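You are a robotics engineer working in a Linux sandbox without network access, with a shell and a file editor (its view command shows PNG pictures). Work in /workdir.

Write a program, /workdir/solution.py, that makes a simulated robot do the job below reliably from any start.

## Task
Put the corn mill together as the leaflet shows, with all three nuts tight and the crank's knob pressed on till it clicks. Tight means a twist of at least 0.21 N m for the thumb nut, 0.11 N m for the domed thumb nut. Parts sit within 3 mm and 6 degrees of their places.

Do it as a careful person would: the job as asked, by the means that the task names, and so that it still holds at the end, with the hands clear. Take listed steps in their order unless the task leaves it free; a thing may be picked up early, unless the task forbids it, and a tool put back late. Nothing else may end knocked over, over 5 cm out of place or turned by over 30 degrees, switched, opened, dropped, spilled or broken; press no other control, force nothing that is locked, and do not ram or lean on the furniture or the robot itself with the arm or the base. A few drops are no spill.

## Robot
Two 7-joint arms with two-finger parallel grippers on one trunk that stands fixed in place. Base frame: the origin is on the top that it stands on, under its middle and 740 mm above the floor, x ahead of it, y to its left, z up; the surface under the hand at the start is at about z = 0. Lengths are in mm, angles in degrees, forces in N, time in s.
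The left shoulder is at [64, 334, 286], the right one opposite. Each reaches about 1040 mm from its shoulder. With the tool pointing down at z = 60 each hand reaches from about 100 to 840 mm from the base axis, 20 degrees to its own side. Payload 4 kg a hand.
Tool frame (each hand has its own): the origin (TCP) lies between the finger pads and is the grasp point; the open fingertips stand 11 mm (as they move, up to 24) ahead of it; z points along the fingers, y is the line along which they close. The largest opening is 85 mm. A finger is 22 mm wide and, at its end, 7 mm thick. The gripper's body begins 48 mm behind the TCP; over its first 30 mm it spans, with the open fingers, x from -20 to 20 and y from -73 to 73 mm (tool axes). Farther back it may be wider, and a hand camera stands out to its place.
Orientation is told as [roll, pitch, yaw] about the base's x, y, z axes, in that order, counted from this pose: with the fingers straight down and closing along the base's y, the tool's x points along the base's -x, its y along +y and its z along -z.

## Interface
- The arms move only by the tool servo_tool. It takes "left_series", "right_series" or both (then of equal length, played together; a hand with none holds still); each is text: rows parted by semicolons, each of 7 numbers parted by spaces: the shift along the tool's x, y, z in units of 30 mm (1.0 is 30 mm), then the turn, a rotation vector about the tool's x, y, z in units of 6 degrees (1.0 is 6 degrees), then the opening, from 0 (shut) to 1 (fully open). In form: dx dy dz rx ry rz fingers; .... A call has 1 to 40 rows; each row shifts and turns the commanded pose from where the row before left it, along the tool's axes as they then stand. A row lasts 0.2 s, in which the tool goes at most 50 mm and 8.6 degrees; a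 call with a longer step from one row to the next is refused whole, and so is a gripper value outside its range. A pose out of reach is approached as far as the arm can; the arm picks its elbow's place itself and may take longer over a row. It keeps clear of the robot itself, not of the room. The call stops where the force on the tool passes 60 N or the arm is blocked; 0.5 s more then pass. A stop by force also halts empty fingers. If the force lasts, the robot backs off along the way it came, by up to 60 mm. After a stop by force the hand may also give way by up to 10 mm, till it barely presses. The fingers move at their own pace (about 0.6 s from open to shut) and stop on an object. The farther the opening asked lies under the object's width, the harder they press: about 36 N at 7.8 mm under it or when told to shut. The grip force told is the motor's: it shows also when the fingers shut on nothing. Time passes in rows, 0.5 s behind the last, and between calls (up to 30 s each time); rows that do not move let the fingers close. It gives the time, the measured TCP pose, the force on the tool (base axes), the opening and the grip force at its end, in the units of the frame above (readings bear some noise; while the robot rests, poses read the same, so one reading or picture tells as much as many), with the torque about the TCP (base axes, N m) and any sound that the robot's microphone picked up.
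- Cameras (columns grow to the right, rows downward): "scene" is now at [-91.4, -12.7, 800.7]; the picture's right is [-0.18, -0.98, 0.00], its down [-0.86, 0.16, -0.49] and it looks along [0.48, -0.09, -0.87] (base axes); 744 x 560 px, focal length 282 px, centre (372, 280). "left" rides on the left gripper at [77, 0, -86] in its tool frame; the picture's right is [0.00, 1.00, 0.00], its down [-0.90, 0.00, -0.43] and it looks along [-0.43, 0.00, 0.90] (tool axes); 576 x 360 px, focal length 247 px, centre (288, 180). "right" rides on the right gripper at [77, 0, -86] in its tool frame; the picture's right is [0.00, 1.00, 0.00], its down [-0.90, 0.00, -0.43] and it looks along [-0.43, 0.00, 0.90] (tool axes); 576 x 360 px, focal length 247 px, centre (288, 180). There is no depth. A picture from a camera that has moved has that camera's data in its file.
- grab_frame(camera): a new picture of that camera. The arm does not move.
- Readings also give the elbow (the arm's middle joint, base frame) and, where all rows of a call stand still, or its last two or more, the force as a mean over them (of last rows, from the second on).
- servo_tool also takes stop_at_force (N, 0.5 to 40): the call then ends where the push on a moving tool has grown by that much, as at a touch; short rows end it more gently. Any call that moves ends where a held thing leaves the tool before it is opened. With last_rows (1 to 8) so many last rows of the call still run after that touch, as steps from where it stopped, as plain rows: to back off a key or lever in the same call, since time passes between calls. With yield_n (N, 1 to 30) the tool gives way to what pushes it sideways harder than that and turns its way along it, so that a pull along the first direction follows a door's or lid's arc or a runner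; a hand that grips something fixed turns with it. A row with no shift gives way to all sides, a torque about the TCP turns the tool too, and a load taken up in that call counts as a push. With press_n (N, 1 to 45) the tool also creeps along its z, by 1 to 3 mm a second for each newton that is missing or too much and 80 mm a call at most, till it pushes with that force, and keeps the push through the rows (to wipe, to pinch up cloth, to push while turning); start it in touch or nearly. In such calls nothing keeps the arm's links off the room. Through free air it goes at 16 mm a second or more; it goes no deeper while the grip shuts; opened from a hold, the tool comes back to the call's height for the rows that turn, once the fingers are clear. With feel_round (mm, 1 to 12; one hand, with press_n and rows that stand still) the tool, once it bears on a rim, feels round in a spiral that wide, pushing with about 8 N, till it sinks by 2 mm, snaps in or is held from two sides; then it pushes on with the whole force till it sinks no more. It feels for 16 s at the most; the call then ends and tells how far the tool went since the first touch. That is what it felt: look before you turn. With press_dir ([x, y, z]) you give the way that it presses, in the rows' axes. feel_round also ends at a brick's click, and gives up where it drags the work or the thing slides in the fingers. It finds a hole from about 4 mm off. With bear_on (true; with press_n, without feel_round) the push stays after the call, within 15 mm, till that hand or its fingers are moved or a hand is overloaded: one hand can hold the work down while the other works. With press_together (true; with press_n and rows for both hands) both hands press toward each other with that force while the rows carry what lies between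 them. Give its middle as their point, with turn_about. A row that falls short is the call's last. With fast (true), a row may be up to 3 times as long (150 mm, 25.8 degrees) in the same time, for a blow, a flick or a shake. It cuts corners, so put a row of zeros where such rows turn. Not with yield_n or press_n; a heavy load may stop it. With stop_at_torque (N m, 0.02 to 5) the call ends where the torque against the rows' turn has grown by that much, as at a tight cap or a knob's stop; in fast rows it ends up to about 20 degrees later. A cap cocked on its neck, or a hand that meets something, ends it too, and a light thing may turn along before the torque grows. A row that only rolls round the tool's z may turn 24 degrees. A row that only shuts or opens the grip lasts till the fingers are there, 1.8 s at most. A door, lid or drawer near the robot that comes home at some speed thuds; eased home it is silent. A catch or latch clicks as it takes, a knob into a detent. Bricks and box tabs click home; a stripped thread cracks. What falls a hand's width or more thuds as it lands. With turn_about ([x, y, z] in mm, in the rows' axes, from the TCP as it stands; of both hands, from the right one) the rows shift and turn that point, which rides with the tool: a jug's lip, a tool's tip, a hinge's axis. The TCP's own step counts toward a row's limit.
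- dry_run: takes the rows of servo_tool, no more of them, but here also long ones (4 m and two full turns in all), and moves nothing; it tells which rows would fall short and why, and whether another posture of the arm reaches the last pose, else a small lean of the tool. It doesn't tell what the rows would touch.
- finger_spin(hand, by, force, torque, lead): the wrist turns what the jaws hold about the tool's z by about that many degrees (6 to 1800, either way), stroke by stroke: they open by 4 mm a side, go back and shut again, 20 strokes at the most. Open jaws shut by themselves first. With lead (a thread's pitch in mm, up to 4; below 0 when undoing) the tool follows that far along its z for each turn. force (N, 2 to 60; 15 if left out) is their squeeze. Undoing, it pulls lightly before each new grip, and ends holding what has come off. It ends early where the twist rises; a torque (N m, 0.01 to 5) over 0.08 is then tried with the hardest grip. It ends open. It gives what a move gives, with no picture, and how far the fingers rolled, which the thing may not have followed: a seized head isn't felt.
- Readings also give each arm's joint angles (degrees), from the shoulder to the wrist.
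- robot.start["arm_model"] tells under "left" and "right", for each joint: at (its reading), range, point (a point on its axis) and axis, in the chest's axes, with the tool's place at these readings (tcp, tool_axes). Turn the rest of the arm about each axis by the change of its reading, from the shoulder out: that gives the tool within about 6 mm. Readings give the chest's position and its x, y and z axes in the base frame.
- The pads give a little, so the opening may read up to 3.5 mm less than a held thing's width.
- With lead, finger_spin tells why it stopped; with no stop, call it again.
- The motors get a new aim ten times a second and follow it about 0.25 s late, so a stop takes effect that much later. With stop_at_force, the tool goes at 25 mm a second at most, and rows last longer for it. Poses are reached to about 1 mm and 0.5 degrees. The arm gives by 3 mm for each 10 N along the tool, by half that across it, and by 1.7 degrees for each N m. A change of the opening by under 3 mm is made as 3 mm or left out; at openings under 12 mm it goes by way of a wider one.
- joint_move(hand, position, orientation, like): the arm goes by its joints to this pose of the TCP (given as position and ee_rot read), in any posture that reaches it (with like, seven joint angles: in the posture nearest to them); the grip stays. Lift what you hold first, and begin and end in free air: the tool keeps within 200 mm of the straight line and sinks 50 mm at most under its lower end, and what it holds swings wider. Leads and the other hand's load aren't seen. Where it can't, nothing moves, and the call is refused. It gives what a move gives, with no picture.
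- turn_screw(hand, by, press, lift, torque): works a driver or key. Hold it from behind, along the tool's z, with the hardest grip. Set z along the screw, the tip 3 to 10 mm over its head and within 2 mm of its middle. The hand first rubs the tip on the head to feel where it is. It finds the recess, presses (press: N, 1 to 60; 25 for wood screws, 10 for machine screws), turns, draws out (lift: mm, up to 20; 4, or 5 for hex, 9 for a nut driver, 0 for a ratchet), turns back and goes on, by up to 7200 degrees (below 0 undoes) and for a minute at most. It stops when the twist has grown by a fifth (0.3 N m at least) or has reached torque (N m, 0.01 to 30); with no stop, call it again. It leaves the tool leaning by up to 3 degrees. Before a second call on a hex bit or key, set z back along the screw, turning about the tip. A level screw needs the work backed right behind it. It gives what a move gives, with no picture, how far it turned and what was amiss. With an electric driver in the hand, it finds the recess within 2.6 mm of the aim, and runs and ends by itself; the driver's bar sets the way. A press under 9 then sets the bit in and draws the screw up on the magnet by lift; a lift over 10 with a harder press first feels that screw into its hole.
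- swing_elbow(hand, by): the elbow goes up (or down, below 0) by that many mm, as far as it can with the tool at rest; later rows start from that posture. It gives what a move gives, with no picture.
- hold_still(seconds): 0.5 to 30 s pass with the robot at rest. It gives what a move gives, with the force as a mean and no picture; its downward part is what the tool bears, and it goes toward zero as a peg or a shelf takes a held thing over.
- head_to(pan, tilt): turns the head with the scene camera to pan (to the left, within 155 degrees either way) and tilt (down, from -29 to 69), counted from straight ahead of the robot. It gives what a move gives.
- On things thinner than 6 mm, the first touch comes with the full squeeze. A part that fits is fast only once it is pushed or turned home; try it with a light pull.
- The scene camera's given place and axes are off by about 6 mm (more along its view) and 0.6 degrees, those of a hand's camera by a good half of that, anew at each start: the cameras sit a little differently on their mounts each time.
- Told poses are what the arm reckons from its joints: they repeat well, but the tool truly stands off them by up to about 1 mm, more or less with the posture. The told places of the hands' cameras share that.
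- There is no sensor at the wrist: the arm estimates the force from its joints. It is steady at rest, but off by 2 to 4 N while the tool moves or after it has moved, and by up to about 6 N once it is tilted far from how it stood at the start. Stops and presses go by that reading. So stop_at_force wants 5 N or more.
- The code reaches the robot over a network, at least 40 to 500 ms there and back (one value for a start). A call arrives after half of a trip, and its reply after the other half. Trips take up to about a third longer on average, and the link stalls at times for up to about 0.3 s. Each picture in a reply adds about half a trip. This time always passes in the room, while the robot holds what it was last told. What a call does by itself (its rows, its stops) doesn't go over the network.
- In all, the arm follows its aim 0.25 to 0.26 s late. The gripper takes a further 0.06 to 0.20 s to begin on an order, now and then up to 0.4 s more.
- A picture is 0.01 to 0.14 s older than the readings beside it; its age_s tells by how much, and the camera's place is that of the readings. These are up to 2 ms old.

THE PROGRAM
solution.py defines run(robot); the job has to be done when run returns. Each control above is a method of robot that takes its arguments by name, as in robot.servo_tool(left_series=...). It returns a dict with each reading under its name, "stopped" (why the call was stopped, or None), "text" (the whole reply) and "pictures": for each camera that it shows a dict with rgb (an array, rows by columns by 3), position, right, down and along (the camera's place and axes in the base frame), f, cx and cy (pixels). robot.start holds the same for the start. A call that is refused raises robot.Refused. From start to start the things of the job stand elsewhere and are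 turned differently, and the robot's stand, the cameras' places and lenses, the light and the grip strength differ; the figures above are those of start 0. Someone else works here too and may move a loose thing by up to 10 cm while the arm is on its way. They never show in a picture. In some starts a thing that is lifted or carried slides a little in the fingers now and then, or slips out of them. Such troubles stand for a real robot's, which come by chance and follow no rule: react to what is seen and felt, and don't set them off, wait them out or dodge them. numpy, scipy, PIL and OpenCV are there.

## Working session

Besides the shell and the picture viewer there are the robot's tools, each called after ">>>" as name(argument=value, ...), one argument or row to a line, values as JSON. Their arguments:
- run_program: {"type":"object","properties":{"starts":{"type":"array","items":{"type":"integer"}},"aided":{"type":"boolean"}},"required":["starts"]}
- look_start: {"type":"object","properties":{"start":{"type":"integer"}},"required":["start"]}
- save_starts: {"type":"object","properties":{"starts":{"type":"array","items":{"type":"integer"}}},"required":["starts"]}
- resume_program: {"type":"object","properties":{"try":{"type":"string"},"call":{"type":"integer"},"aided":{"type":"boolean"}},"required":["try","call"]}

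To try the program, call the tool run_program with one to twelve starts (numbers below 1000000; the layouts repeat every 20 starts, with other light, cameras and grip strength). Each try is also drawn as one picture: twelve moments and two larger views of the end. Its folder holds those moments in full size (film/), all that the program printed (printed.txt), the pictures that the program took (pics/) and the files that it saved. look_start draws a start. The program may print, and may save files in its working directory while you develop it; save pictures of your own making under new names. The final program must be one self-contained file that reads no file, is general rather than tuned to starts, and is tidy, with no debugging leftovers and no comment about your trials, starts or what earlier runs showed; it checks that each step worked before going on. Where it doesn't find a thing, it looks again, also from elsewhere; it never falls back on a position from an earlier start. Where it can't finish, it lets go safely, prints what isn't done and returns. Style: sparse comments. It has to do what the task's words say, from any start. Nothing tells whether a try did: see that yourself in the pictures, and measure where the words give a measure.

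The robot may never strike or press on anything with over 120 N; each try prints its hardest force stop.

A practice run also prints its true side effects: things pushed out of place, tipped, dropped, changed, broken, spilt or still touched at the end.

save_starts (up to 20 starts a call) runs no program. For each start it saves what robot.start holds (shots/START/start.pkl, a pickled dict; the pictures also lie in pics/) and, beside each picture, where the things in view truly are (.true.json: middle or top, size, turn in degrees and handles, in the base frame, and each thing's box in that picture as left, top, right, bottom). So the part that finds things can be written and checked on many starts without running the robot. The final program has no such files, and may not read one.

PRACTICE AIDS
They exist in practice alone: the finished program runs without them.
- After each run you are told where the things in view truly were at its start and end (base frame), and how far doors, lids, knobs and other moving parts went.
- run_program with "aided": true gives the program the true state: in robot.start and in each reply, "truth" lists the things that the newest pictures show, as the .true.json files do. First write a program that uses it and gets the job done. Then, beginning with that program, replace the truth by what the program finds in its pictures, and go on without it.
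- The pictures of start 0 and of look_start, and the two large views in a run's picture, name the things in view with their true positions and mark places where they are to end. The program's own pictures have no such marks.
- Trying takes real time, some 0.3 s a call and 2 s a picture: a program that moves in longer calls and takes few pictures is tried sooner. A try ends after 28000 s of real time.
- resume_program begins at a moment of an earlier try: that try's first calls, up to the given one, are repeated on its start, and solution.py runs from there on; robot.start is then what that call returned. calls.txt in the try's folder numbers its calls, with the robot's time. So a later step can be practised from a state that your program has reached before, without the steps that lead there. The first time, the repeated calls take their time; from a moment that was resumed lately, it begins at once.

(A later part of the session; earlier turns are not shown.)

```bash
cd /workdir; cat src/h_find.py src/i_plan.py
```

```text
# ---------------------------------------------------------------- finding things

# Log red and log blue over green, counted from the table's: the two ends of a look's range, and its width.
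LOOKS = {'grey': ((0.11, 0.08), (0.15, 0.13), 0.06), 'cream': ((0.10, 0.06), (0.18, -0.08), 0.06),
         'wood': ((0.22, -0.14), (0.50, -0.60), 0.08), 'brass': ((0.10, -0.08), (0.40, -1.00), 0.10),
         'brown': ((0.28, 0.00), (0.70, -0.35), 0.12), 'red': ((0.25, -0.02), (1.70, -0.08), 0.08)}
CELL = 2.0


def colour_masks(view, room):
    """For each look, how well each pixel has it (0 to 255)."""
    log = np.log(view.soft(0.8) + 8)
    chroma, free = log[..., [0, 2]] - log[..., [1]], view.unblocked([room.mast], 0.0)
    table = chroma[::3, ::3][free & (room.edge_distance(view.on_level(view.pixels()[::3, ::3])) > 0)]
    if len(table) < 100:
        return {look: np.zeros(chroma.shape[:2], np.uint8) for look in LOOKS}
    chroma -= np.median(table[table.sum(1) < np.percentile(table.sum(1), 15) + 0.12], 0)
    foreign, masks = np.clip(np.linalg.norm(chroma, axis=-1) / 0.05 - 1, 0, 1), {}
    for look, (a, b, width) in LOOKS.items():
        way = np.subtract(b, a)
        off = chroma - a - np.clip((chroma - a) @ way / (way @ way), 0, 1)[..., None] * way
        masks[look] = np.exp(-0.5 * np.sum(off ** 2, -1) / width ** 2) * foreign
    masks['grey'] = np.maximum(masks['grey'], view.rgb.min(2) > 235)
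    return {look: (255 * mask * view.full_size(free)).astype(np.uint8) for look, mask in masks.items()}


@functools.cache
def top_view(model, tilt):
    """The pose of a thing that rests at this tilt, the height of its top, and templates of that top by yaw."""
    rest = turn(Y, tilt) @ shift(*-model.middle)
    rest = raised(rest, -apply(rest, model.hull)[:, 2].min()) if tilt else shift(*-model.middle[:2])
    n = math.ceil((np.linalg.norm(apply(rest, model.hull)[:, :2], axis=1).max() + 10) / CELL)
    ticks, levels = np.arange(-n, n + 1) * CELL, np.arange(1.0, apply(rest, model.hull)[:, 2].max(), 1.5)
    heights = np.zeros((len(ticks), len(ticks)))
    for z in levels:
        points = apply(inverse(rest), np.stack(np.meshgrid(ticks, ticks, [z]), -1)[:, :, 0])
        heights[np.any([s.distance(points) < 0.5 for s in model.solids if s.look == model.look], 0)] = z
    top = (heights > 0).astype(np.float32)
    rim = cv2.dilate(top, np.ones((9, 9))) - cv2.dilate(top, np.ones((3, 3)))
    if model.look == 'grey' and tilt in (0, 180):  # steel mirrors the table, except on top
        top *= heights > np.percentile(heights[heights > 0], 80) - 3
    template = top / top.sum() - 0.7 * rim / rim.sum()
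    period = (model.period or 1) if tilt in (0, 180) else 360
    yaws = np.linspace(0, period, math.ceil(period / min(20, 1000 / model.radius)), endpoint=False)
    turned = [cv2.warpAffine(template, cv2.getRotationMatrix2D((n, n), -yaw, 1), template.shape) for yaw in yaws]
    return rest, np.percentile(heights[top > 0], [50, 90]).mean(), dict(zip(yaws, turned))


def guesses(view, room, model, tilt, count):
    """Poses at which the picture has a patch of the thing's colour and shape."""
    rest, level, templates = top_view(model, tilt)
    view.masks = view.masks or colour_masks(view, room)
    xs, ys = [np.arange(max(-half, at - 480), min(half, at + 480), CELL)
              for half, at in zip(room.HALF + 40, apply(inverse(room.table), view.eye))]
    points = apply(room.table, np.stack(np.meshgrid(xs, ys, [level]), -1)[:, :, 0])
    plan = cv2.remap(view.masks[model.look], view.project(points).astype(np.float32), None, cv2.INTER_LINEAR) / np.float32(255)
    best, yaws, found = np.zeros_like(plan), np.zeros_like(plan), []
    for yaw, template in templates.items():
        answer = cv2.filter2D(plan, -1, template, borderType=cv2.BORDER_CONSTANT)
        yaws[answer > best], best = yaw, np.maximum(best, answer)
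    for _ in range(count):
        i, j = np.unravel_index(best.argmax(), best.shape)
        if best[i, j] < 0.2:
            break
        found.append(shift(*points[i, j, :2]) @ turn(Z, yaws[i, j] + heading(room.table[:, 0])) @ rest)
        cv2.circle(best, (int(j), int(i)), round(model.radius / CELL / 2) + 4, 0, -1)
    return found


def spun(thing, degrees):
    """The thing's pose, turned about the upright through its middle."""
    return shift(*thing.centre) @ turn(Z, degrees) @ shift(*-thing.centre) @ thing.T


def has_yaw(thing):
    return bool(thing.model.period) or abs(thing.T[2, 2]) < 0.9


def seek(thing, views, others, reach, turns=(0,)):
    """Slides and turns the thing on its level to where its edges lie best on the pictures'."""
    best, others = (-1.0, thing.T), [other for other in others if other is not thing]
    for T in [spun(thing, angle) for angle in turns]:
        trial = Thing(thing.model, T)
        outlines = [Outline(view, trial, others, 3 + thing.model.radius / 20) for view in views]
        outlines = [o for o in outlines if len(o.edges) > 4]
        if outlines:
            step = 1.2 * min(np.linalg.norm(o.view.eye - trial.centre) / o.view.f for o in outlines)
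            ticks = np.arange(-math.ceil(reach / step), math.ceil(reach / step) + 1) * step
            shifts = np.stack(np.meshgrid(ticks, ticks, [0]), -1).reshape(-1, 3)
            scores = sum(o.rough_scores(T, shifts) * o.share for o in outlines) / (sum(o.share for o in outlines) + 0.1)
            if scores.max() > best[0]:
                best = scores.max(), shift(*shifts[scores.argmax()]) @ T
    thing.T = best[1]


def settle(thing, views, others, spread=3.0):
    """Fits the thing's place on its level; tells how well the pictures bear it out, and how much of it they show."""
    start, centre = thing.T, thing.centre

    def place(values):
        thing.T = shift(*centre) @ twist([values[0], values[1], 0, 0, 0, values[2]]) @ shift(*-centre) @ start
    outlines = [Outline(view, thing, others) for view in views]
    turning = min(4, 30 * spread / thing.model.radius) if has_yaw(thing) else 1e-3
    adjust(outlines, place, [spread, spread, turning], (2, 1.3, 1, 0.7))
    return support(outlines)


def support(outlines):
    shares = np.array([o.share for o in outlines])
    return float(shares @ [o.score() for o in outlines] / max(shares.sum(), 1e-6)), float(shares.max(initial=0))


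def flips(thing):
    """Turns about the upright that leave the thing's patch of colour much the same."""
    if not has_yaw(thing) or thing.model.period in (90, 180) and abs(thing.T[2, 2]) > 0.9:
        return (0,)
    return (0, 90, 180, 270) if thing.model is DRAWER else (0, 180)


def sightings(view, room, model, tilt, count, others):
    """Things of this shape that the picture may show."""
    found = []
    for T in guesses(view, room, model, tilt, count):
        guess = Thing(model, T)
        if any(other.distance(guess.centre[None])[0] < -2 for other in others):
            continue
        for flip in flips(guess):
            thing = Thing(model, spun(guess, flip))
            turns = np.arange(-2, 3) * min(8, 300 / model.radius) if has_yaw(thing) else (0,)
            seek(thing, [view], others, 7 + 0.13 * model.radius, turns)
            score, share = settle(thing, [view], others)
            if score > 0.28 and share > 0.3 and room.edge_distance(thing.centre) > 0:
                found.append(thing)
    return found


def evidence(thing, views, known):
    """How well the views bear the thing out, counting no edge that lies on a known thing."""
    weight = total = 0.0
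    for view in views:
        outline = Outline(view, thing, known)
        count = len(outline.edges)
        if count:
            behind = view.on_level(outline.pixels(), 1.0)
            for other in known:
                bare = ~other.hides(behind, view.eye, -1.5)
                outline.edges, behind = outline.edges[bare], behind[bare]
            worth = (outline.share * len(outline.edges) / count * 400 / np.linalg.norm(view.eye - thing.centre)) ** 2
            weight, total = weight + worth, total + worth * outline.score()
    return total / (weight + 0.15)


def overlap(thing, other):
    near = np.linalg.norm(thing.centre - other.centre) < thing.model.radius + other.model.radius
    return near and other.distance(thing.hull).min() < -1.5


def showing(thing, views):
    return [view for view in views if np.linalg.norm(view.eye - thing.centre) < 500 + 2 * thing.model.radius
            and view.shows(thing.hull[::9]).mean() > 0.2]


def identify(candidates, views, known, wanted):
    """Picks the candidates that the views bear out best, as many of each kind as are wanted; also gives the runners-up."""
    distinct, found, wanted = [], [], list(wanted)
    for thing in candidates:
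        if not any(thing.model is other.model and same_place(thing, other) for other in distinct):
            settle(thing, showing(thing, views), known)
            distinct.append(thing)
    while True:
        scores = {thing: evidence(thing, showing(thing, views), known + found) for thing in distinct
                  if thing.model in wanted and not any(overlap(thing, other) for other in known + found)}
        distinct = sorted(scores, key=lambda thing: 0.04 * (thing.T[2, 2] < -0.5) - scores[thing])
        if not distinct or scores[distinct[0]] < 0.38:
            return found, distinct[:2]
        note('found', distinct[0].name, scores[distinct[0]], distinct[0].centre, distinct[0].T[2, 2], [(round(float(scores[t]), 2), t.name, round(np.linalg.norm(t.centre - distinct[0].centre))) for t in distinct[1:3]])
        found.append(distinct.pop(0))
        wanted.remove(found[-1].model)


def same_place(thing, other):
    return thing.distance(other.hull).max() < 1.5 and (
        np.abs(thing.T - other.T)[:3, 0 if thing.model.period == 360 else 2].max() < 0.1)


def refit(thing, view, others, spread=3.0):
    """Fits the thing near where it was last seen; tells the score and how much of it the view shows."""
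    start = thing.T
    kept = settle(thing, [view], others, spread), thing.T
    thing.T = start
    seek(thing, [view], others, 7, np.arange(-2, 3) * min(4, 120 / thing.model.radius) if has_yaw(thing) else (0,))
    support_ = settle(thing, [view], others)
    if support_[0] < kept[0][0] + 0.08:
        support_, thing.T = kept
    return support_


def fit_along(thing, view, others, place, values):
    """Fits a thing that has one way to move, place(value) being its pose on its base; gives the value and the score."""
    def rough(value):
        thing.own = place(value)
        outline = Outline(view, thing, others, 3.0)
        return outline.rough_scores(thing.T, np.zeros((1, 3)))[0] * min(1, 4 * outline.share) if len(outline.edges) else 0

    def put(more):
        thing.own = place(start + more[0])
    start = max(values, key=rough)
    put([0])
    outlines = [Outline(view, thing, others)]
    return start + adjust(outlines, put, [1.0], (2, 1.3, 1, 0.7))[0], support(outlines)[0]


def fit_in_hand(load, view):
    """Fits how the load sits between the fingers, where it may have slid; tells how well the picture bears it out."""
    start = load.own

    def pitched(T, degrees):
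        return shift(z=15) @ turn(Y, degrees) @ shift(z=-15) @ T

    def fit(T, spread):
        def place(values):
            load.own = shift(*values[:3]) @ pitched(T, values[3])
        load.own = T
        outlines = [Outline(view, load)]
        adjust(outlines, place, spread, (3, 2, 1.3, 1, 0.7))
        return support(outlines)[0], load.own
    shifts, rough = np.array(list(itertools.product(np.arange(-10, 10.1, 0.7), [0], np.arange(-6, 16, 0.7)))), []
    for degrees in range(-18, 19, 3):
        load.own = pitched(start, degrees)
        outline = Outline(view, load, spacing=5)
        if len(outline.edges):
            scores = outline.rough_scores(load.T, shifts @ load.base.T[:3, :3].T)
            rough.append((scores.max(), shift(*shifts[scores.argmax()]) @ load.own))
    kept = fit(start, [1.5, 0.2, 0.5, 1.0])
    slid = fit(max(rough, key=first)[1], [2.0, 0.2, 2.0, 2.0]) if rough else kept
    note('in hand', *[x for s, T in (kept, slid) for x in (s, (T - start)[:3, 3], rotvec(T @ inverse(start))[1])])
    score, load.own = slid if slid[0] > kept[0] + 0.1 else kept
    return score


def shows_label(view, case, others):
    """Whether the pale label lies where the case's front has it; None if the picture cannot tell."""
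    patch = np.array(list(itertools.product(range(55, 92, 4), [-61], range(22, 40, 4))))
    greens = []
    for points in apply(case.T, patch), apply(case.T, patch * [-1, 1, 1]), apply(case.T, patch * [1, 1, 0.5] + 48 * Z):
        u, v = np.rint(view.project(points[view.shows(points, others)])).astype(int).T
        colour = np.log(view.rgb[v, u] + 8.0)
        greens.append(np.median(colour[:, 1] - colour[:, 0]) if len(u) > 8 else np.nan)
    note('label', np.array(greens))
    return None if np.isnan(greens[0] - np.fmin(*greens[1:])) else bool(greens[0] - np.fmin(*greens[1:]) > 0.17)


def find_leaflet(view, room):
    """The pose of the leaflet, a light sheet full of print that stands on the table; None if there is none."""
    light = np.log(view.soft(0.7).min(2) + 8)
    sheet = cv2.morphologyEx(light, cv2.MORPH_CLOSE, np.ones((9, 9)))
    free = view.full_size(view.unblocked([room.mast], 100.0))
    printed = np.minimum(cv2.blur(np.minimum(sheet - light, 0.3) * free, (11, 11)), 0.1)
    grid = np.array(list(itertools.product(np.linspace(-1, 1, 8), [0], np.linspace(-1, 1, 6))))
    border = np.abs(grid).max(1) == 1

    def best(places, yaw, margin):
        face = turn(Z, yaw) @ LEANING @ shift(z=148.5)
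        inner, outer = [view.project(places[:, None] + apply(face, grid * [210 + by, 0, 148.5 + by])) for by in (-margin, margin)]
        inner, outer = [tuple(np.clip(np.rint(p).astype(int), 0, view.size - 1).T[::-1]) for p in (inner, outer)]
        step = np.clip(sheet[inner] - sheet[outer], -0.15, 0.15) * free[inner] * free[outer]
        scores = (step[border].mean(0) + printed[inner].mean(0)) * (unit(places - view.eye) @ face[:3, 1] > 0.3)
        return scores.max(), places[scores.argmax()].tolist(), yaw
    places = apply(room.table, list(itertools.product(range(-400, 401, 20), range(-600, 601, 20), [0])))
    rough = sorted(best(places, yaw, 25) for yaw in range(0, 360, 10))[-2:]
    around = np.array(list(itertools.product(range(-40, 41, 4), range(-40, 41, 4), [0])))
    score, place, yaw = max(best(place + around, yaw + by, 6) for _, place, yaw in rough for by in range(-12, 13))
    note('leaflet', score)
    return shift(*place) @ turn(Z, yaw) if score > 0.1 else None


# ---------------------------------------------------------------- choosing grips

# The tilts at which a part can come to rest; the first is the usual one.
RESTS = {RING_BURR: (0, 90), SPINDLE: (92.1,), CONE_BURR: (0, 106.2, 180), HOPPER: (0, 63, 180), SLEEVE: (0, 90),
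         BUSH: (0, 90, 69.4, 180), THUMB_NUT: (0, 90, 180), SETTING_RING: (0, 90), DOMED_NUT: (0, 90, 180),
         KNOB: (83, 0, 180)}
HOVER = 95.0


class Grip:
    """A way to hold a part: the tool's axis runs through `at`, and the fingertips reach past it by `bite`."""

    def __init__(self, at, width, bite, yaw=0.0, tilt=0.0, cost=0.0):
        self.T = tool_pose(at, yaw, tilt) @ shift(z=bite - fingertip(width))
        self.width, self.wide, self.tilt, self.cost = width, width + 16, tilt, cost + abs(tilt) / 3
        self.hand = np.vstack([hand_spheres(self.wide), hand_spheres(width)[:24]])


def bite(depth, tilt):
    """How far fingers at this tilt can reach past a point, if their tips are to end this depth under it."""
    return (depth - 11 * abs(math.sin(math.radians(tilt)))) / abs(math.cos(math.radians(tilt)))


def grips(at, width, depth, yaws=(0,), tilts=(0, 15, 30, 45), cost=0.0):
    return [Grip(at, width, bite(depth, tilt), yaw, side * tilt, cost)
            for yaw in yaws for tilt in tilts for side in ((1, -1) if tilt else (1,))]


def lying_grips(z, width, depth, height, tilts=(40, 50, 60, 130)):
    """Slanting grips that also suit a round part which lies on its side, with its point z at this height."""
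    return [Grip((0, 0, z), width, min(bite(depth, tilt), bite(height - 1, 90 - tilt), 9), 0, side * tilt, 3)
            for tilt in tilts for side in (1, -1)]


GRIPS = {
    DRAWER: [grip for x in (-20, 20) for grip in grips((x, -42.5, 38), 7.8, 8, (0, 180), (0, 20, 40))]
            + [grip for x in (-37.6, 37.6) for grip in grips((x, -22, 30), 5, 9, (90, 270), (0, 20), 8)],
    RING_BURR: grips((0, 0, 19), 55.6, 9.5) + lying_grips(19, 55.6, 9.5, 27),
    SPINDLE: grips((0, 0, 112), 9.8, 18, (0, 30, 60)) + lying_grips(95, 9.8, 18, 6.2, (45, 55, 65)),
    CONE_BURR: grips((0, 0, 27), 21, 8) + lying_grips(26, 21, 7, 11.5, (50, 60, 70, 140)),
    HOPPER: grips((0, 51.3, 51), 4.8, 7.5) + grips((0, -51.3, 51), 4.8, 7.5),
    SLEEVE: grips((0, 0, 63), 19.8, 15) + lying_grips(60, 19.8, 15, 9.9, (40, 50, 60)),
    BRIDGE: grips((0, 0, 7), 32, 5, tilts=(0, 15, 30)),
    BUSH: grips((0, 0, 19), 27, 5.5) + lying_grips(18, 27, 4.5, 13.4),
    THUMB_NUT: grips((0, 0, 9.5), 29.2, 6.5) + lying_grips(8.5, 29.2, 6, 14.6),
    SETTING_RING: grips((0, 0, 9), 33.3, 7) + lying_grips(8, 33.3, 6, 16.8, (40, 50, 60)),
    CRANK: grips((36, 0, 7), 13.8, 5, (0, 180), (0, 15, 30)),
    DOMED_NUT: grips((0, 0, 7), 24.9, 5) + lying_grips(6, 24.9, 4.5, 12.4),
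    KNOB: [Grip((0, 0, 33), 31.8, 8, 0, side * tilt, abs(tilt - 45) / 4 - tilt / 3)
           for tilt in (0, 30, 40, 50, 60, 70, 83, 130) for side in (1, -1)],
}
FAR_DRAWER_GRIPS = grips((0, 63, 28), 5, 9, (0, 180), cost=8) + [
    grip for x in (-37.6, 37.6) for grip in grips((x, 15, 30), 5, 9, (90, 270), cost=8)]


class Plan:
    """An arm, a grip, and the tool's pose in the part's frame."""

    def __init__(self, cost, arm, grip, hold):
        self.cost, self.arm, self.grip, self.hold = cost, arm, grip, hold


def strain(arm, tool, top, hand, ignore, least=1.5):
    """How awkward it is to come straight down to this tool pose from that height: inf if it cannot be done."""
    if (apply(tool, hand[:, :3])[:, 2] - hand[:, 3]).min() < 0.3 or tool[2, 2] > -0.1:
        return np.inf
    ends = [arm.chain.posture(raised(tool, h)) for h in (0, top)]
    if ends[0] is None or ends[1] is None or np.abs(ends[0] - ends[1]).max() > 60:
        return np.inf
    qs = [arm.chain.refine(raised(tool, h), ends[0] + (ends[1] - ends[0]) * h / top) for h in (0, 8, *np.arange(20, top, 22), top)]
    if any(q is None for q in qs):
        return np.inf
    qs = np.array(qs)
    free, slack = arm.room.clearance(arm, qs, hand, ignore, other=False).min(), arm.chain.slack(qs)
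    if free < least or slack < 3:
        return np.inf
    return max(15 - free, 0) + 60 / slack + max(np.abs(qs[:, 6]).max() - 70, 0) / 10 + max(45 - qs[:, 3].min(), 0) / 3


def best_spin(arm, thing, T, hold, hand, top, ignore=(), least=1.5):
    """Of the turns about its axis that the thing allows at T, the one that strains the arm least: (strain, turn)."""
    spins = [turn(Z, angle) for angle in range(0, 360, thing.model.period or 15)]
    slants = [abs((T @ spin @ hold)[2, 1]) for spin in spins]
    return min(((strain(arm, T @ spin @ hold, top, hand, [thing, *ignore], least) + 40 * slant if slant < 0.3 else np.inf, spin)
                for spin, slant in zip(spins, slants)), key=first)


def ways_to_take(thing, arms, choice, ignore=()):
    """Plans to pick the thing up, those with the plainest grips first."""
    for grip, arm in itertools.product(sorted(choice, key=lambda grip: grip.cost), arms):
        cost, spin = best_spin(arm, thing, thing.T, grip.T, grip.hand, HOVER, ignore, 2.5)
        if cost < np.inf:
            yield Plan(grip.cost + cost, arm, grip, spin @ grip.T)


def plan_move(takes, thing, goal, top, ignore=()):
    """The best of these plans for lowering the thing onto the goal from that height, or None."""
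    best = np.inf, None
    for plan in takes:
        if best[0] < plan.grip.cost + 4:
            break
        cost = plan.cost + best_spin(plan.arm, thing, goal, plan.grip.T, plan.grip.hand, top, ignore)[0]
        best = min(best, (cost, plan), key=first)
    return best[1]


def resting(model, place, yaw, tilt):
    return shift(*place[:2]) @ turn(Z, yaw) @ top_view(model, tilt)[0]


def plan_crank_stop(arms, crank, nut_hold):
    """Poses in which one hand forks the crank's end and leaves the other room to turn the nut: (cost, arm, pose)."""
    hand, options = hand_spheres(40), []
    for arm in arms:
        turning = [arm.twin.chain.posture(raised(nut_hold @ turn(Z, yaw), h)) for yaw in range(0, 360, 45) for h in (0, 70)]
        turning = np.array([q for q in turning if q is not None])
        for by, tilt in itertools.product(range(-45, 46, 15), (45, 60, 72, -60, -72)) if len(turning) > 8 else ():
            tool = crank.T @ Grip((PIN_X, 0, 6), 22, min(bite(14, tilt), 9), by + 180 * (tilt > 0), tilt).T
            cost = strain(arm, tool, 60, hand, [crank])
            gap = arm.twin.gap_to_twin(turning, arm.chain.posture(tool), hand[::2]) if cost < np.inf else 0
            if gap > 32:
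                options.append((cost + abs(by) / 8 + max(70 - gap, 0) / 2, arm, tool))
    return sorted(options, key=first)
```

```bash
cd /workdir; cat src/j_scout.py src/k_job.py
```

```text
# ---------------------------------------------------------------- looking around

# Things that may be taken for each other are told apart together; the big ones come first.
KINDS = ([CASE], [DRAWER], [HOPPER], [HOLDER], [BRIDGE], [CRANK], [KNOB], [RING_BURR, SLEEVE, SLEEVE, CONE_BURR],
         [BUSH, THUMB_NUT, THUMB_NUT, SETTING_RING], [DOMED_NUT])


class Station:
    """A tool pose from which an arm's camera sees the target clear of the fingers, slanting towards the yaw."""

    def __init__(self, arm, target, yaw, slant, distance):
        sight = apply(arm.camera, distance * unit(np.array([0, -0.24, 1])))
        self.arm, self.T, self.distance = arm, tool_pose(target, yaw, slant - 12) @ shift(*-sight), distance
        self.q, hand = arm.chain.posture(self.T), hand_spheres(FULL_GAP)
        self.free = (self.q is not None and (apply(self.T, hand[:, :3])[:, 2] - hand[:, 3]).min() > arm.room.floor
                     and arm.room.clearance(arm, self.q, hand, other=False)[0] > 25)

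    def covers(self, points, things=()):
        lens = self.arm.lens
        lens.T = self.T @ self.arm.camera
        row = lens.project(points)[:, 1] / lens.size[1]
        return lens.shows(points, things, 15) & (row < 0.63) & (np.linalg.norm(points - lens.eye, axis=1) < self.distance + 100)

    def effort(self):
        return 1 + np.abs(self.q - self.arm.q).max() / 250

    def visit(self):
        """The picture from there, or None if the arm finds no way."""
        try:
            self.arm.travel(self.T)
        except NoWay:
            return None
        return self.arm.room.look(self.arm)


class Scout:
    """Keeps the places of the room's things true to what the cameras show."""

    def __init__(self, room):
        self.room, self.cells = room, None
        room.inventory = [Thing(model, None, lost=True) for model in itertools.chain([LEAFLET], *KINDS)]
        room.inventory.append(Thing(SPINDLE, shift(z=8), room.the(HOLDER)))

    @property
    def free_arms(self):
        return [arm for arm in self.room.arms if arm.load is None]

    def overview(self, find):
        """What find() makes of the head's picture; the head turns while that is nothing."""
        for pan in None, 0, -25, 25:
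            if pan is not None:
                self.room.arms[0].call('head_to', pan=pan, tilt=58)
            found = find(self.room.look())
            if found is not None:
                return found
        return None

    def survey(self):
        room, leaflet = self.room, self.room.the(LEAFLET)
        for arm in room.arms:
            arm.go(raised(arm.T, max(room.floor + 40 - arm.T[2, 3], 0)))
        room.table = self.overview(find_table)
        if room.table is None:
            raise Trouble('the table is not to be seen')
        cells = apply(room.table, list(itertools.product(range(-385, 386, 22), range(-583, 584, 22), [10])))
        self.cells = cells[room.fixed_distance(cells) > 10]
        for arm in room.arms:
            views = [room.look(arm)]
            arm.park()
            note('calibrated', calibrate(arm, views + [room.look(arm)]))
        leaflet.own = self.overview(lambda view: find_leaflet(view, room))
        leaflet.lost = leaflet.own is None
        views = self.search()
        if not leaflet.lost:
            seek(leaflet, views, room.things, 36, np.arange(-5, 5.1))
            settle(leaflet, views, room.things)

    def search(self):
        """Looks for all that is lost: first round where it was, then all over the table, ever more closely."""
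        room, views, sighted, doubts = self.room, [], {}, []
        wanted = [thing for thing in room.inventory if thing.lost and thing.model is not LEAFLET]
        last = np.array([thing.centre * [1, 1, 0] for thing in wanted if thing.own is not None])
        rounds = [(np.inf, 1, 400, 60), (np.inf, 1, 360, 10), (np.inf, 2, 330, 30)]
        rounds = [(140, 2, 300, 6), (280, 2, 330, 15)] + rounds if len(last) else rounds
        for count, (reach, times, distance, spare) in enumerate(rounds):
            room.floor = 230.0 if room.the(CASE).lost or room.the(HOLDER).lost else 100.0
            cells = self.cells[self.open_space(self.cells) > 8]
            if reach < np.inf:
                cells = cells[np.linalg.norm(cells[:, None] - last, axis=-1).min(1) < reach]
            cells = cells[sum((self.shown(cells, view) for view in views), np.zeros(len(cells))) < times]
            views += self.sweep(cells, distance, spare)
            views += filter(None, (self.look_closely(doubt.hull[::9], 230, 0, 180, 15) for doubt in doubts[:3]))
            doubts = self.recognise(wanted, views, sighted, anyhow=len(last) or count > 1)
            note('still lost', [thing.name for thing in wanted if thing.lost])
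            if not any(thing.lost for thing in wanted):
                break
        if not room.the(CASE).lost:
            room.floor = 180.0 if room.the(HOLDER).lost else 100.0
            if room.the(CASE) in wanted:
                self.find_front(room.the(CASE))
        return views

    def open_space(self, points):
        return functools.reduce(np.minimum, [thing.distance(points) for thing in self.room.things], self.room.fixed_distance(points))

    def shown(self, cells, view):
        return view.shows(cells, self.room.things, 15) & (np.linalg.norm(cells - view.eye, axis=1) < 520)

    def sweep(self, cells, distance, spare):
        """Takes pictures till they show all but so many of the cells, as far as the arms can."""
        stations = []
        for arm, (x, y) in itertools.product(self.free_arms, np.unique(np.rint(cells[:, :2] / 100), axis=0) * 100):
            target = np.array([x, y, 0])
            for yaw in heading(target - arm.chain.shoulder) + np.array([0, 90, 180, 270]):
                tries = (Station(arm, target, yaw, slant, distance + more) for slant, more in ((5, 0), (20, 80), (-20, 80)))
                stations += itertools.islice((station for station in tries if station.free), 1)
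        covered, worth, views = {station: station.covers(cells) for station in stations}, np.ones(len(cells)), []
        while stations and worth.sum() > spare and len(views) < 12:
            stations.sort(key=lambda station: -worth[covered[station]].sum() / station.effort())
            gains = [worth[station.covers(cells, self.room.things)].sum() / station.effort() for station in stations[:10]]
            if max(gains) < spare / 10:
                break
            station = stations.pop(np.argmax(gains))
            view = station.visit()
            if view:
                views.append(view)
                worth[covered[station]] *= 0.5
                worth[self.shown(cells, view)] = 0
        note('swept', len(cells), len(views), worth.sum())
        return views

    def look_closely(self, points, distance, yaw, spread, slant):
        """A picture of the points, slanting towards about this heading; None if there is none to be had."""
        options = [(abs(by) / spread + less / 10, Station(arm, points.mean(0), yaw + by + 180 * (side < 0), side * (slant - less), distance))
                   for arm in self.free_arms for by in np.linspace(-spread, spread, 9) for side in (1, -1) for less in (0, 15)]
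        options = [(cost + station.effort() - 6 * station.covers(points, self.room.things).mean(), station)
                   for cost, station in options if station.free]
        return next(filter(None, (station.visit() for _, station in sorted(options, key=first)[:4])), None)

    def recognise(self, wanted, views, sighted, anyhow):
        """Places those of the wanted things that the pictures show; gives the doubtful sightings of the others."""
        room, doubts = self.room, []
        for thing in wanted:
            thing.lost = True
        for kind in (*KINDS, [SPINDLE]):
            things, candidates = [thing for thing in wanted if thing.model in kind], []
            for model, view in itertools.product(dict.fromkeys(thing.model for thing in things), views):
                for tilt in RESTS.get(model, (0,))[:None if anyhow else 1]:
                    if (model, tilt, view) not in sighted:
                        count = kind.count(model) + (1 if model.radius > 55 else 3)
                        sighted[model, tilt, view] = sightings(view, room, model, tilt, count, room.things)
                    candidates += sighted[model, tilt, view]
            found, runners_up = identify(candidates, views, room.things, [thing.model for thing in things])
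            doubts += runners_up
            for seen in found:
                thing = next(thing for thing in things if thing.lost and thing.model is seen.model)
                thing.own, thing.lost = seen.T, False
        return doubts

    def find_front(self, case):
        """The case's long sides look alike from above; its label tells the front."""
        for _ in range(4):
            face = apply(case.T, list(itertools.product((-73, 0, 73), [-62], (20, 40))))
            view = self.look_closely(face, 280, heading(case.T[:3, 1]), 45, 40)
            if view:
                self.confirm(case, view)
                if shows_label(view, case, [thing for thing in self.room.things if thing is not case]):
                    return
            case.T = case.T @ turn(Z, 180)
        case.lost = True

    def confirm(self, thing, view, closely=False):
        """Fits the thing anew; where the picture has nothing or something else there, it counts as lost."""
        thing, things = thing.root, self.room.things
        before = thing.T
        score, share = refit(thing, view, things, 0.5 if thing.model is CASE else 3.0)
        note('confirm', thing.name, score, share, (thing.T - before)[:3, 3], rotvec(inverse(before) @ thing.T)[2])
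        if share < 0.15:
            thing.T = before
        elif score < (0.3 if thing.model is CASE else 0.36):
            thing.T, thing.lost = before, True
            raise Trouble(f'the {thing.name} is not where it was')
        if closely:
            rivals = [Thing(thing.model, spun(thing, flip)) for flip in flips(thing)[1:]]
            rivals += [Thing(model, thing.T) for kind in KINDS if thing.model in kind and thing.T[2, 2] > 0.9
                       for model in dict.fromkeys(kind) if model is not thing.model]
            scores = [refit(rival, view, [other for other in things if other is not thing])[0] for rival in rivals]
            note('rivals', np.array(scores))
            if max(scores, default=0) > score + 0.04:
                rival = rivals[np.argmax(scores)]
                thing.T = rival.T
                for other in self.room.loose:
                    other.lost = rival.model is not thing.model and other.model in (rival.model, thing.model)
                raise Trouble(f'the {thing.name} is not as it seemed')

    def glance(self, view):
        """Notes which of the loose things in plain sight are no longer at their places."""
        for thing in self.room.loose + [self.room.the(HOLDER)]:
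            if not thing.lost and np.linalg.norm(thing.centre - view.eye) < 380 and view.shows(thing.hull[::9]).all():
                score, share = refit(Thing(thing.model, thing.T), view, [other for other in self.room.things if other is not thing])
                thing.lost = share > 0.8 and score < 0.27
                note('glance', thing.name, score, share)


# ---------------------------------------------------------------- handling parts

LANE = Box((-52, 52), (-208, -55), (0, 60))  # what the drawer needs in front of the case


class Hands:
    """Takes parts, carries them and puts them down."""

    def __init__(self, robot):
        self.room = Room()
        self.arms = [Arm(robot, name, self.room) for name in ('left', 'right')]
        self.scout = Scout(self.room)
        self.case = self.room.the(CASE)

    def reach_for(self, thing, plan):
        """Brings the open fingers round the thing."""
        arm = plan.arm
        note('reach for', thing.name, arm.name, plan.grip.tilt, plan.cost)
        arm.travel(raised(thing.T @ plan.hold, HOVER), [thing.T @ plan.hold])
        arm.fingers(plan.grip.wide)
        view = self.room.look(arm)
        self.scout.confirm(thing, view, closely=thing.base is None)
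        tool = thing.T @ plan.hold
        over = thing.hull[:, 2].max() + 8 - (apply(tool, plan.grip.hand[:, :3])[:, 2] - plan.grip.hand[:, 3]).min()
        arm.go(raised(tool, min(over, HOVER)), step=15)
        self.scout.confirm(thing, self.room.look(arm))
        self.scout.glance(view)
        tool = thing.T @ plan.hold
        arm.go(raised(tool, min(over, HOVER)))
        arm.go(tool, step=4, stop_at_force=12)

    def take(self, thing, plan):
        arm = plan.arm
        self.reach_for(thing, plan)
        arm.fingers(0)
        note('gripped', arm.gap, plan.grip.width, arm.squeeze, arm.force)
        if not -3.5 < arm.gap - plan.grip.width < 3:
            arm.fingers(plan.grip.wide)
            thing.root.lost = True
            raise Trouble(f'the fingers missed the {thing.name}')
        thing.ride_on(arm)
        thing.own = shift(y=inverse(plan.hold)[1, 3] - thing.own[1, 3]) @ thing.own
        arm.load, arm.grip = thing, plan.grip
        fit_in_hand(thing, self.room.look(arm))
        tool = arm.aim
        arm.go(raised(tool, 30), step=10)
        arm.go(raised(tool, HOVER), step=25)

    def let_go(self, arm, base, seat, up):
        thing, arm.load = arm.load, None
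        note('let go', thing.name, (inverse(base.T @ seat if base else seat) @ thing.T)[:3, 3], arm.force)
        thing.base, thing.own = base, seat
        arm.fingers(arm.grip.wide - 4)
        arm.go(raised(arm.aim, 20), step=8)
        arm.go(raised(arm.aim, up - 20), step=25)

    def free_places(self, thing, tilts):
        """Poses in which the thing could rest out of the way, the handiest first."""
        room, cells = self.room, self.scout.cells
        space = np.minimum.reduce([room.edge_distance(cells) - 20, room.fixed_distance(cells) - 50]
                                  + [other.distance(cells) - other.hull[:, 2].max() / 4 for other in room.things
                                     if other is not thing and other.base not in self.arms])
        if not self.case.lost:
            space = np.minimum(space, LANE.distance(apply(inverse(self.case.T), cells)) - 10)
        space -= thing.model.radius
        reach = np.array([np.linalg.norm((cells - arm.chain.shoulder)[:, :2], axis=1) for arm in self.arms])
        cost = np.linalg.norm(cells - thing.centre, axis=1) / 10 + np.maximum(70 - space, 0) + np.abs(reach - 460).mean(0) / 4
        cost[space < 15] = np.inf
        for _ in range(8):
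            if cost.min() == np.inf:
                return
            place = cells[cost.argmin()]
            cost[np.linalg.norm(cells - place, axis=1) < 80] = np.inf
            for tilt in tilts:
                yaws = range(0, 360, 45) if tilt % 180 or thing.model.period else (0,)
                yield from (resting(thing.model, place, yaw, tilt) for yaw in yaws)

    def set_down(self, arm, places):
        """Puts the load on the table, in the first of these poses that the arm manages."""
        thing = arm.load
        for place in places:
            cost, spin = best_spin(arm, thing, place, inverse(thing.own), arm.grip.hand, HOVER, least=0)
            if cost < np.inf:
                arm.travel(raised(place @ spin @ inverse(thing.own), HOVER))
                fit_in_hand(thing, self.room.look(arm))
                tool = place @ spin @ inverse(thing.own)
                arm.go(raised(tool, 12), step=15)
                arm.line(raised(tool, -3), step=1.5, stop_at_force=5)
                self.let_go(arm, None, shift(*(thing.T - place)[:2, 3]) @ place, HOVER)
                return
        raise NoWay(f'there is no place for the {thing.name}')

    def set_aside(self, thing, suits=lambda: True):
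        """Moves a loose thing to a free place that suits; tells whether there was a way."""
        start, tilt = thing.T, angle_between(thing.T[:3, 2], Z)
        takes = list(ways_to_take(thing, self.arms, GRIPS[thing.model] + FAR_DRAWER_GRIPS * (thing.model is DRAWER)))
        tilts = [rest for rest in RESTS.get(thing.model, (0,)) if rest < 150]
        tilts = tilts[:1] if tilt < 150 else [rest for rest in tilts if rest > 0][:1]
        for place in self.free_places(thing, tilts) if takes else ():
            plan = plan_move(takes, thing, place, HOVER)
            thing.T = place
            suitable = plan and suits()
            thing.T = start
            if suitable:
                note('set aside', thing.name, place[:3, 3])
                self.take(thing, plan)
                self.set_down(plan.arm, itertools.chain([place], self.free_places(thing, tilts)))
                return True
        return False

    def prepare(self, thing, goal, top, arms, choice):
        """A plan to bring the thing to the goal; where there is none, it or its neighbours are moved first."""
        def plan(ignore=()):
            return plan_move(ways_to_take(thing, arms, choice, ignore), thing, goal, top, ignore)
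        for _ in range(4):
            direct = plan()
            if direct:
                return direct
            others = [other for other in self.room.loose if other is not thing]
            hindered = plan(others)
            if hindered:
                hand = np.vstack([apply(T @ hindered.hold, hindered.grip.hand[:, :3]) for T in (thing.T, goal)])
                if any(self.set_aside(other) for other in sorted(others, key=lambda other: other.distance(hand).min())[:2]):
                    continue
            if thing.base or not self.set_aside(thing, plan):
                break
        raise NoWay(f'no grip suits the {thing.name}')

    def head_room(self, goal, entry):
        """From how high the load comes down: it arrives above all of the mill."""
        mill = max(thing.hull[:, 2].max() for thing in self.room.things if thing.root is self.case)
        return max(entry + 30, mill + 15 - goal[2, 3])

    def aim(self, arm, base, seat):
        """Looks at the load and at where it goes; gives the tool's pose that has the load on its seat."""
        view = self.room.look(arm)
        fit_in_hand(arm.load, view)
        self.scout.confirm(base, view)
        if base.model is CRANK:
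            self.find_crank(view)
        return base.T @ seat @ inverse(arm.load.own)

    def find_crank(self, view):
        crank, things = self.room.the(CRANK), self.room.things
        start = crank.own
        for span in 20, 180:
            yaw, score = fit_along(crank, view, things, lambda by: turn(Z, by) @ start, np.arange(-span, span, 1.5))
            note('crank', yaw, score)
            if score > 0.35:
                return
        crank.own = start

    def line_up(self, arm, base, seat, entry):
        """Brings the load to just above its way in; gives the tool's pose that has it on the seat."""
        load, top = arm.load, self.head_room(base.T @ seat, entry)
        cost, spin = best_spin(arm, load, base.T @ seat, inverse(load.own), arm.grip.hand, top, least=0)
        if cost == np.inf:
            raise NoWay(f'the {load.name} cannot be put on in this grip')
        tool = base.T @ seat @ spin @ inverse(load.own)
        arm.travel(raised(tool, top), [tool])
        for _ in range(2):
            tool = self.aim(arm, base, seat @ spin)
            if strain(arm, tool, entry + 4, arm.grip.hand, [load], -1) == np.inf:
                raise NoWay(f'the {load.name} sits askew in the fingers')
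            arm.go(raised(tool, entry + 4), step=12)
        return tool

    def sink(self, arm, tool):
        """Lowers the tool to this pose, feeling for the way in at each rim; tells how far it stays short."""
        def short():
            return arm.T[2, 3] - tool[2, 3]
        for _ in range(4):
            start = short()
            heights = np.r_[np.arange(start, start - 8, -2), np.arange(start - 8, 6, -4), np.arange(6, -2.1, -2)]
            arm.play([raised(tool, h) for h in np.unique(heights[(heights < start) & (heights > -2.1)])[::-1]], stop_at_force=7)
            note('sink', arm.reply['stopped'], arm.T[:3, 3] - tool[:3, 3], arm.force)
            if short() < 2:
                break
            stuck = short()
            if arm.load.model is CRANK and stuck < 15:
                self.feel_for_square(arm)
            if short() > stuck - 1.5:
                arm.press(8, [arm.aim] * 5, feel_round=5)
            note('feel', arm.T[:3, 3] - tool[:3, 3], arm.force)
            tool = shift(*(arm.T - tool)[:2, 3]) @ tool
            if not 2 < short() < stuck - 1.5:
                break
        arm.press(8, [arm.aim] * 6)
        note('press', arm.T[:3, 3] - tool[:3, 3], arm.force)
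        return short()

    def feel_for_square(self, arm):
        """Turns the crank to and fro on the spindle, so that it drops onto the square."""
        hub, start = arm.load.T[:3, 3], arm.T[2, 3]
        for side in 1, -1:
            angles = side * np.r_[np.arange(3, 50, 3), np.arange(48, -1, -4)]
            arm.press(5, [shift(*hub) @ turn(Z, angle) @ shift(*-hub) @ arm.aim for angle in angles])
            if arm.T[2, 3] < start - 1.5:
                break

    def insert(self, arm, base, seat, entry, within=3.0):
        """Lowers the load onto its seat, and keeps hold of it."""
        short = self.sink(arm, self.line_up(arm, base, seat, entry))
        if short > 2:
            fit_in_hand(arm.load, self.room.look(arm))
            short = (arm.load.T - base.T @ seat)[2, 3]
        if short > within:
            raise Trouble(f'the {arm.load.name} stays {short:.0f} mm above its seat')

    def put_back(self, arm):
        if arm.load.model is SPINDLE and abs(arm.grip.tilt) < 40 and not self.room.the(HOLDER).lost:
            self.insert(arm, self.room.the(HOLDER), shift(z=8), 21)
            self.let_go(arm, self.room.the(HOLDER), shift(z=8), HOVER)
        else:
            self.set_down(arm, self.free_places(arm.load, RESTS.get(arm.load.model, (0,))[:2]))

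    def withdraw(self):
        """Takes both hands straight up and away from what they were at."""
        for arm in sorted(self.arms, key=lambda arm: arm.busy):
            arm.aim = arm.T
            if arm.load is None and arm.squeeze > 5:
                arm.fingers(arm.gap + 14)
            if arm.busy:
                arm.twin.park(arm.q)
            hand, near = arm.spheres(), self.room.things
            points = apply(arm.T, hand[:, :3])
            tops = [thing.hull[:, 2].max() for thing in near if thing is not arm.load
                    and np.linalg.norm((thing.centre - arm.T[:3, 3])[:2]) < thing.model.radius + 100 and thing.model is not LEAFLET]
            rise = max(tops + [80]) + 25 - (points[:, 2] - hand[:, 3]).min()
            while rise > 0 and arm.chain.posture(raised(arm.T, rise)) is None:
                rise -= 15
            if rise > 0:
                arm.line(raised(arm.T, rise), step=5, stop_at_force=20)
            arm.busy = False
```

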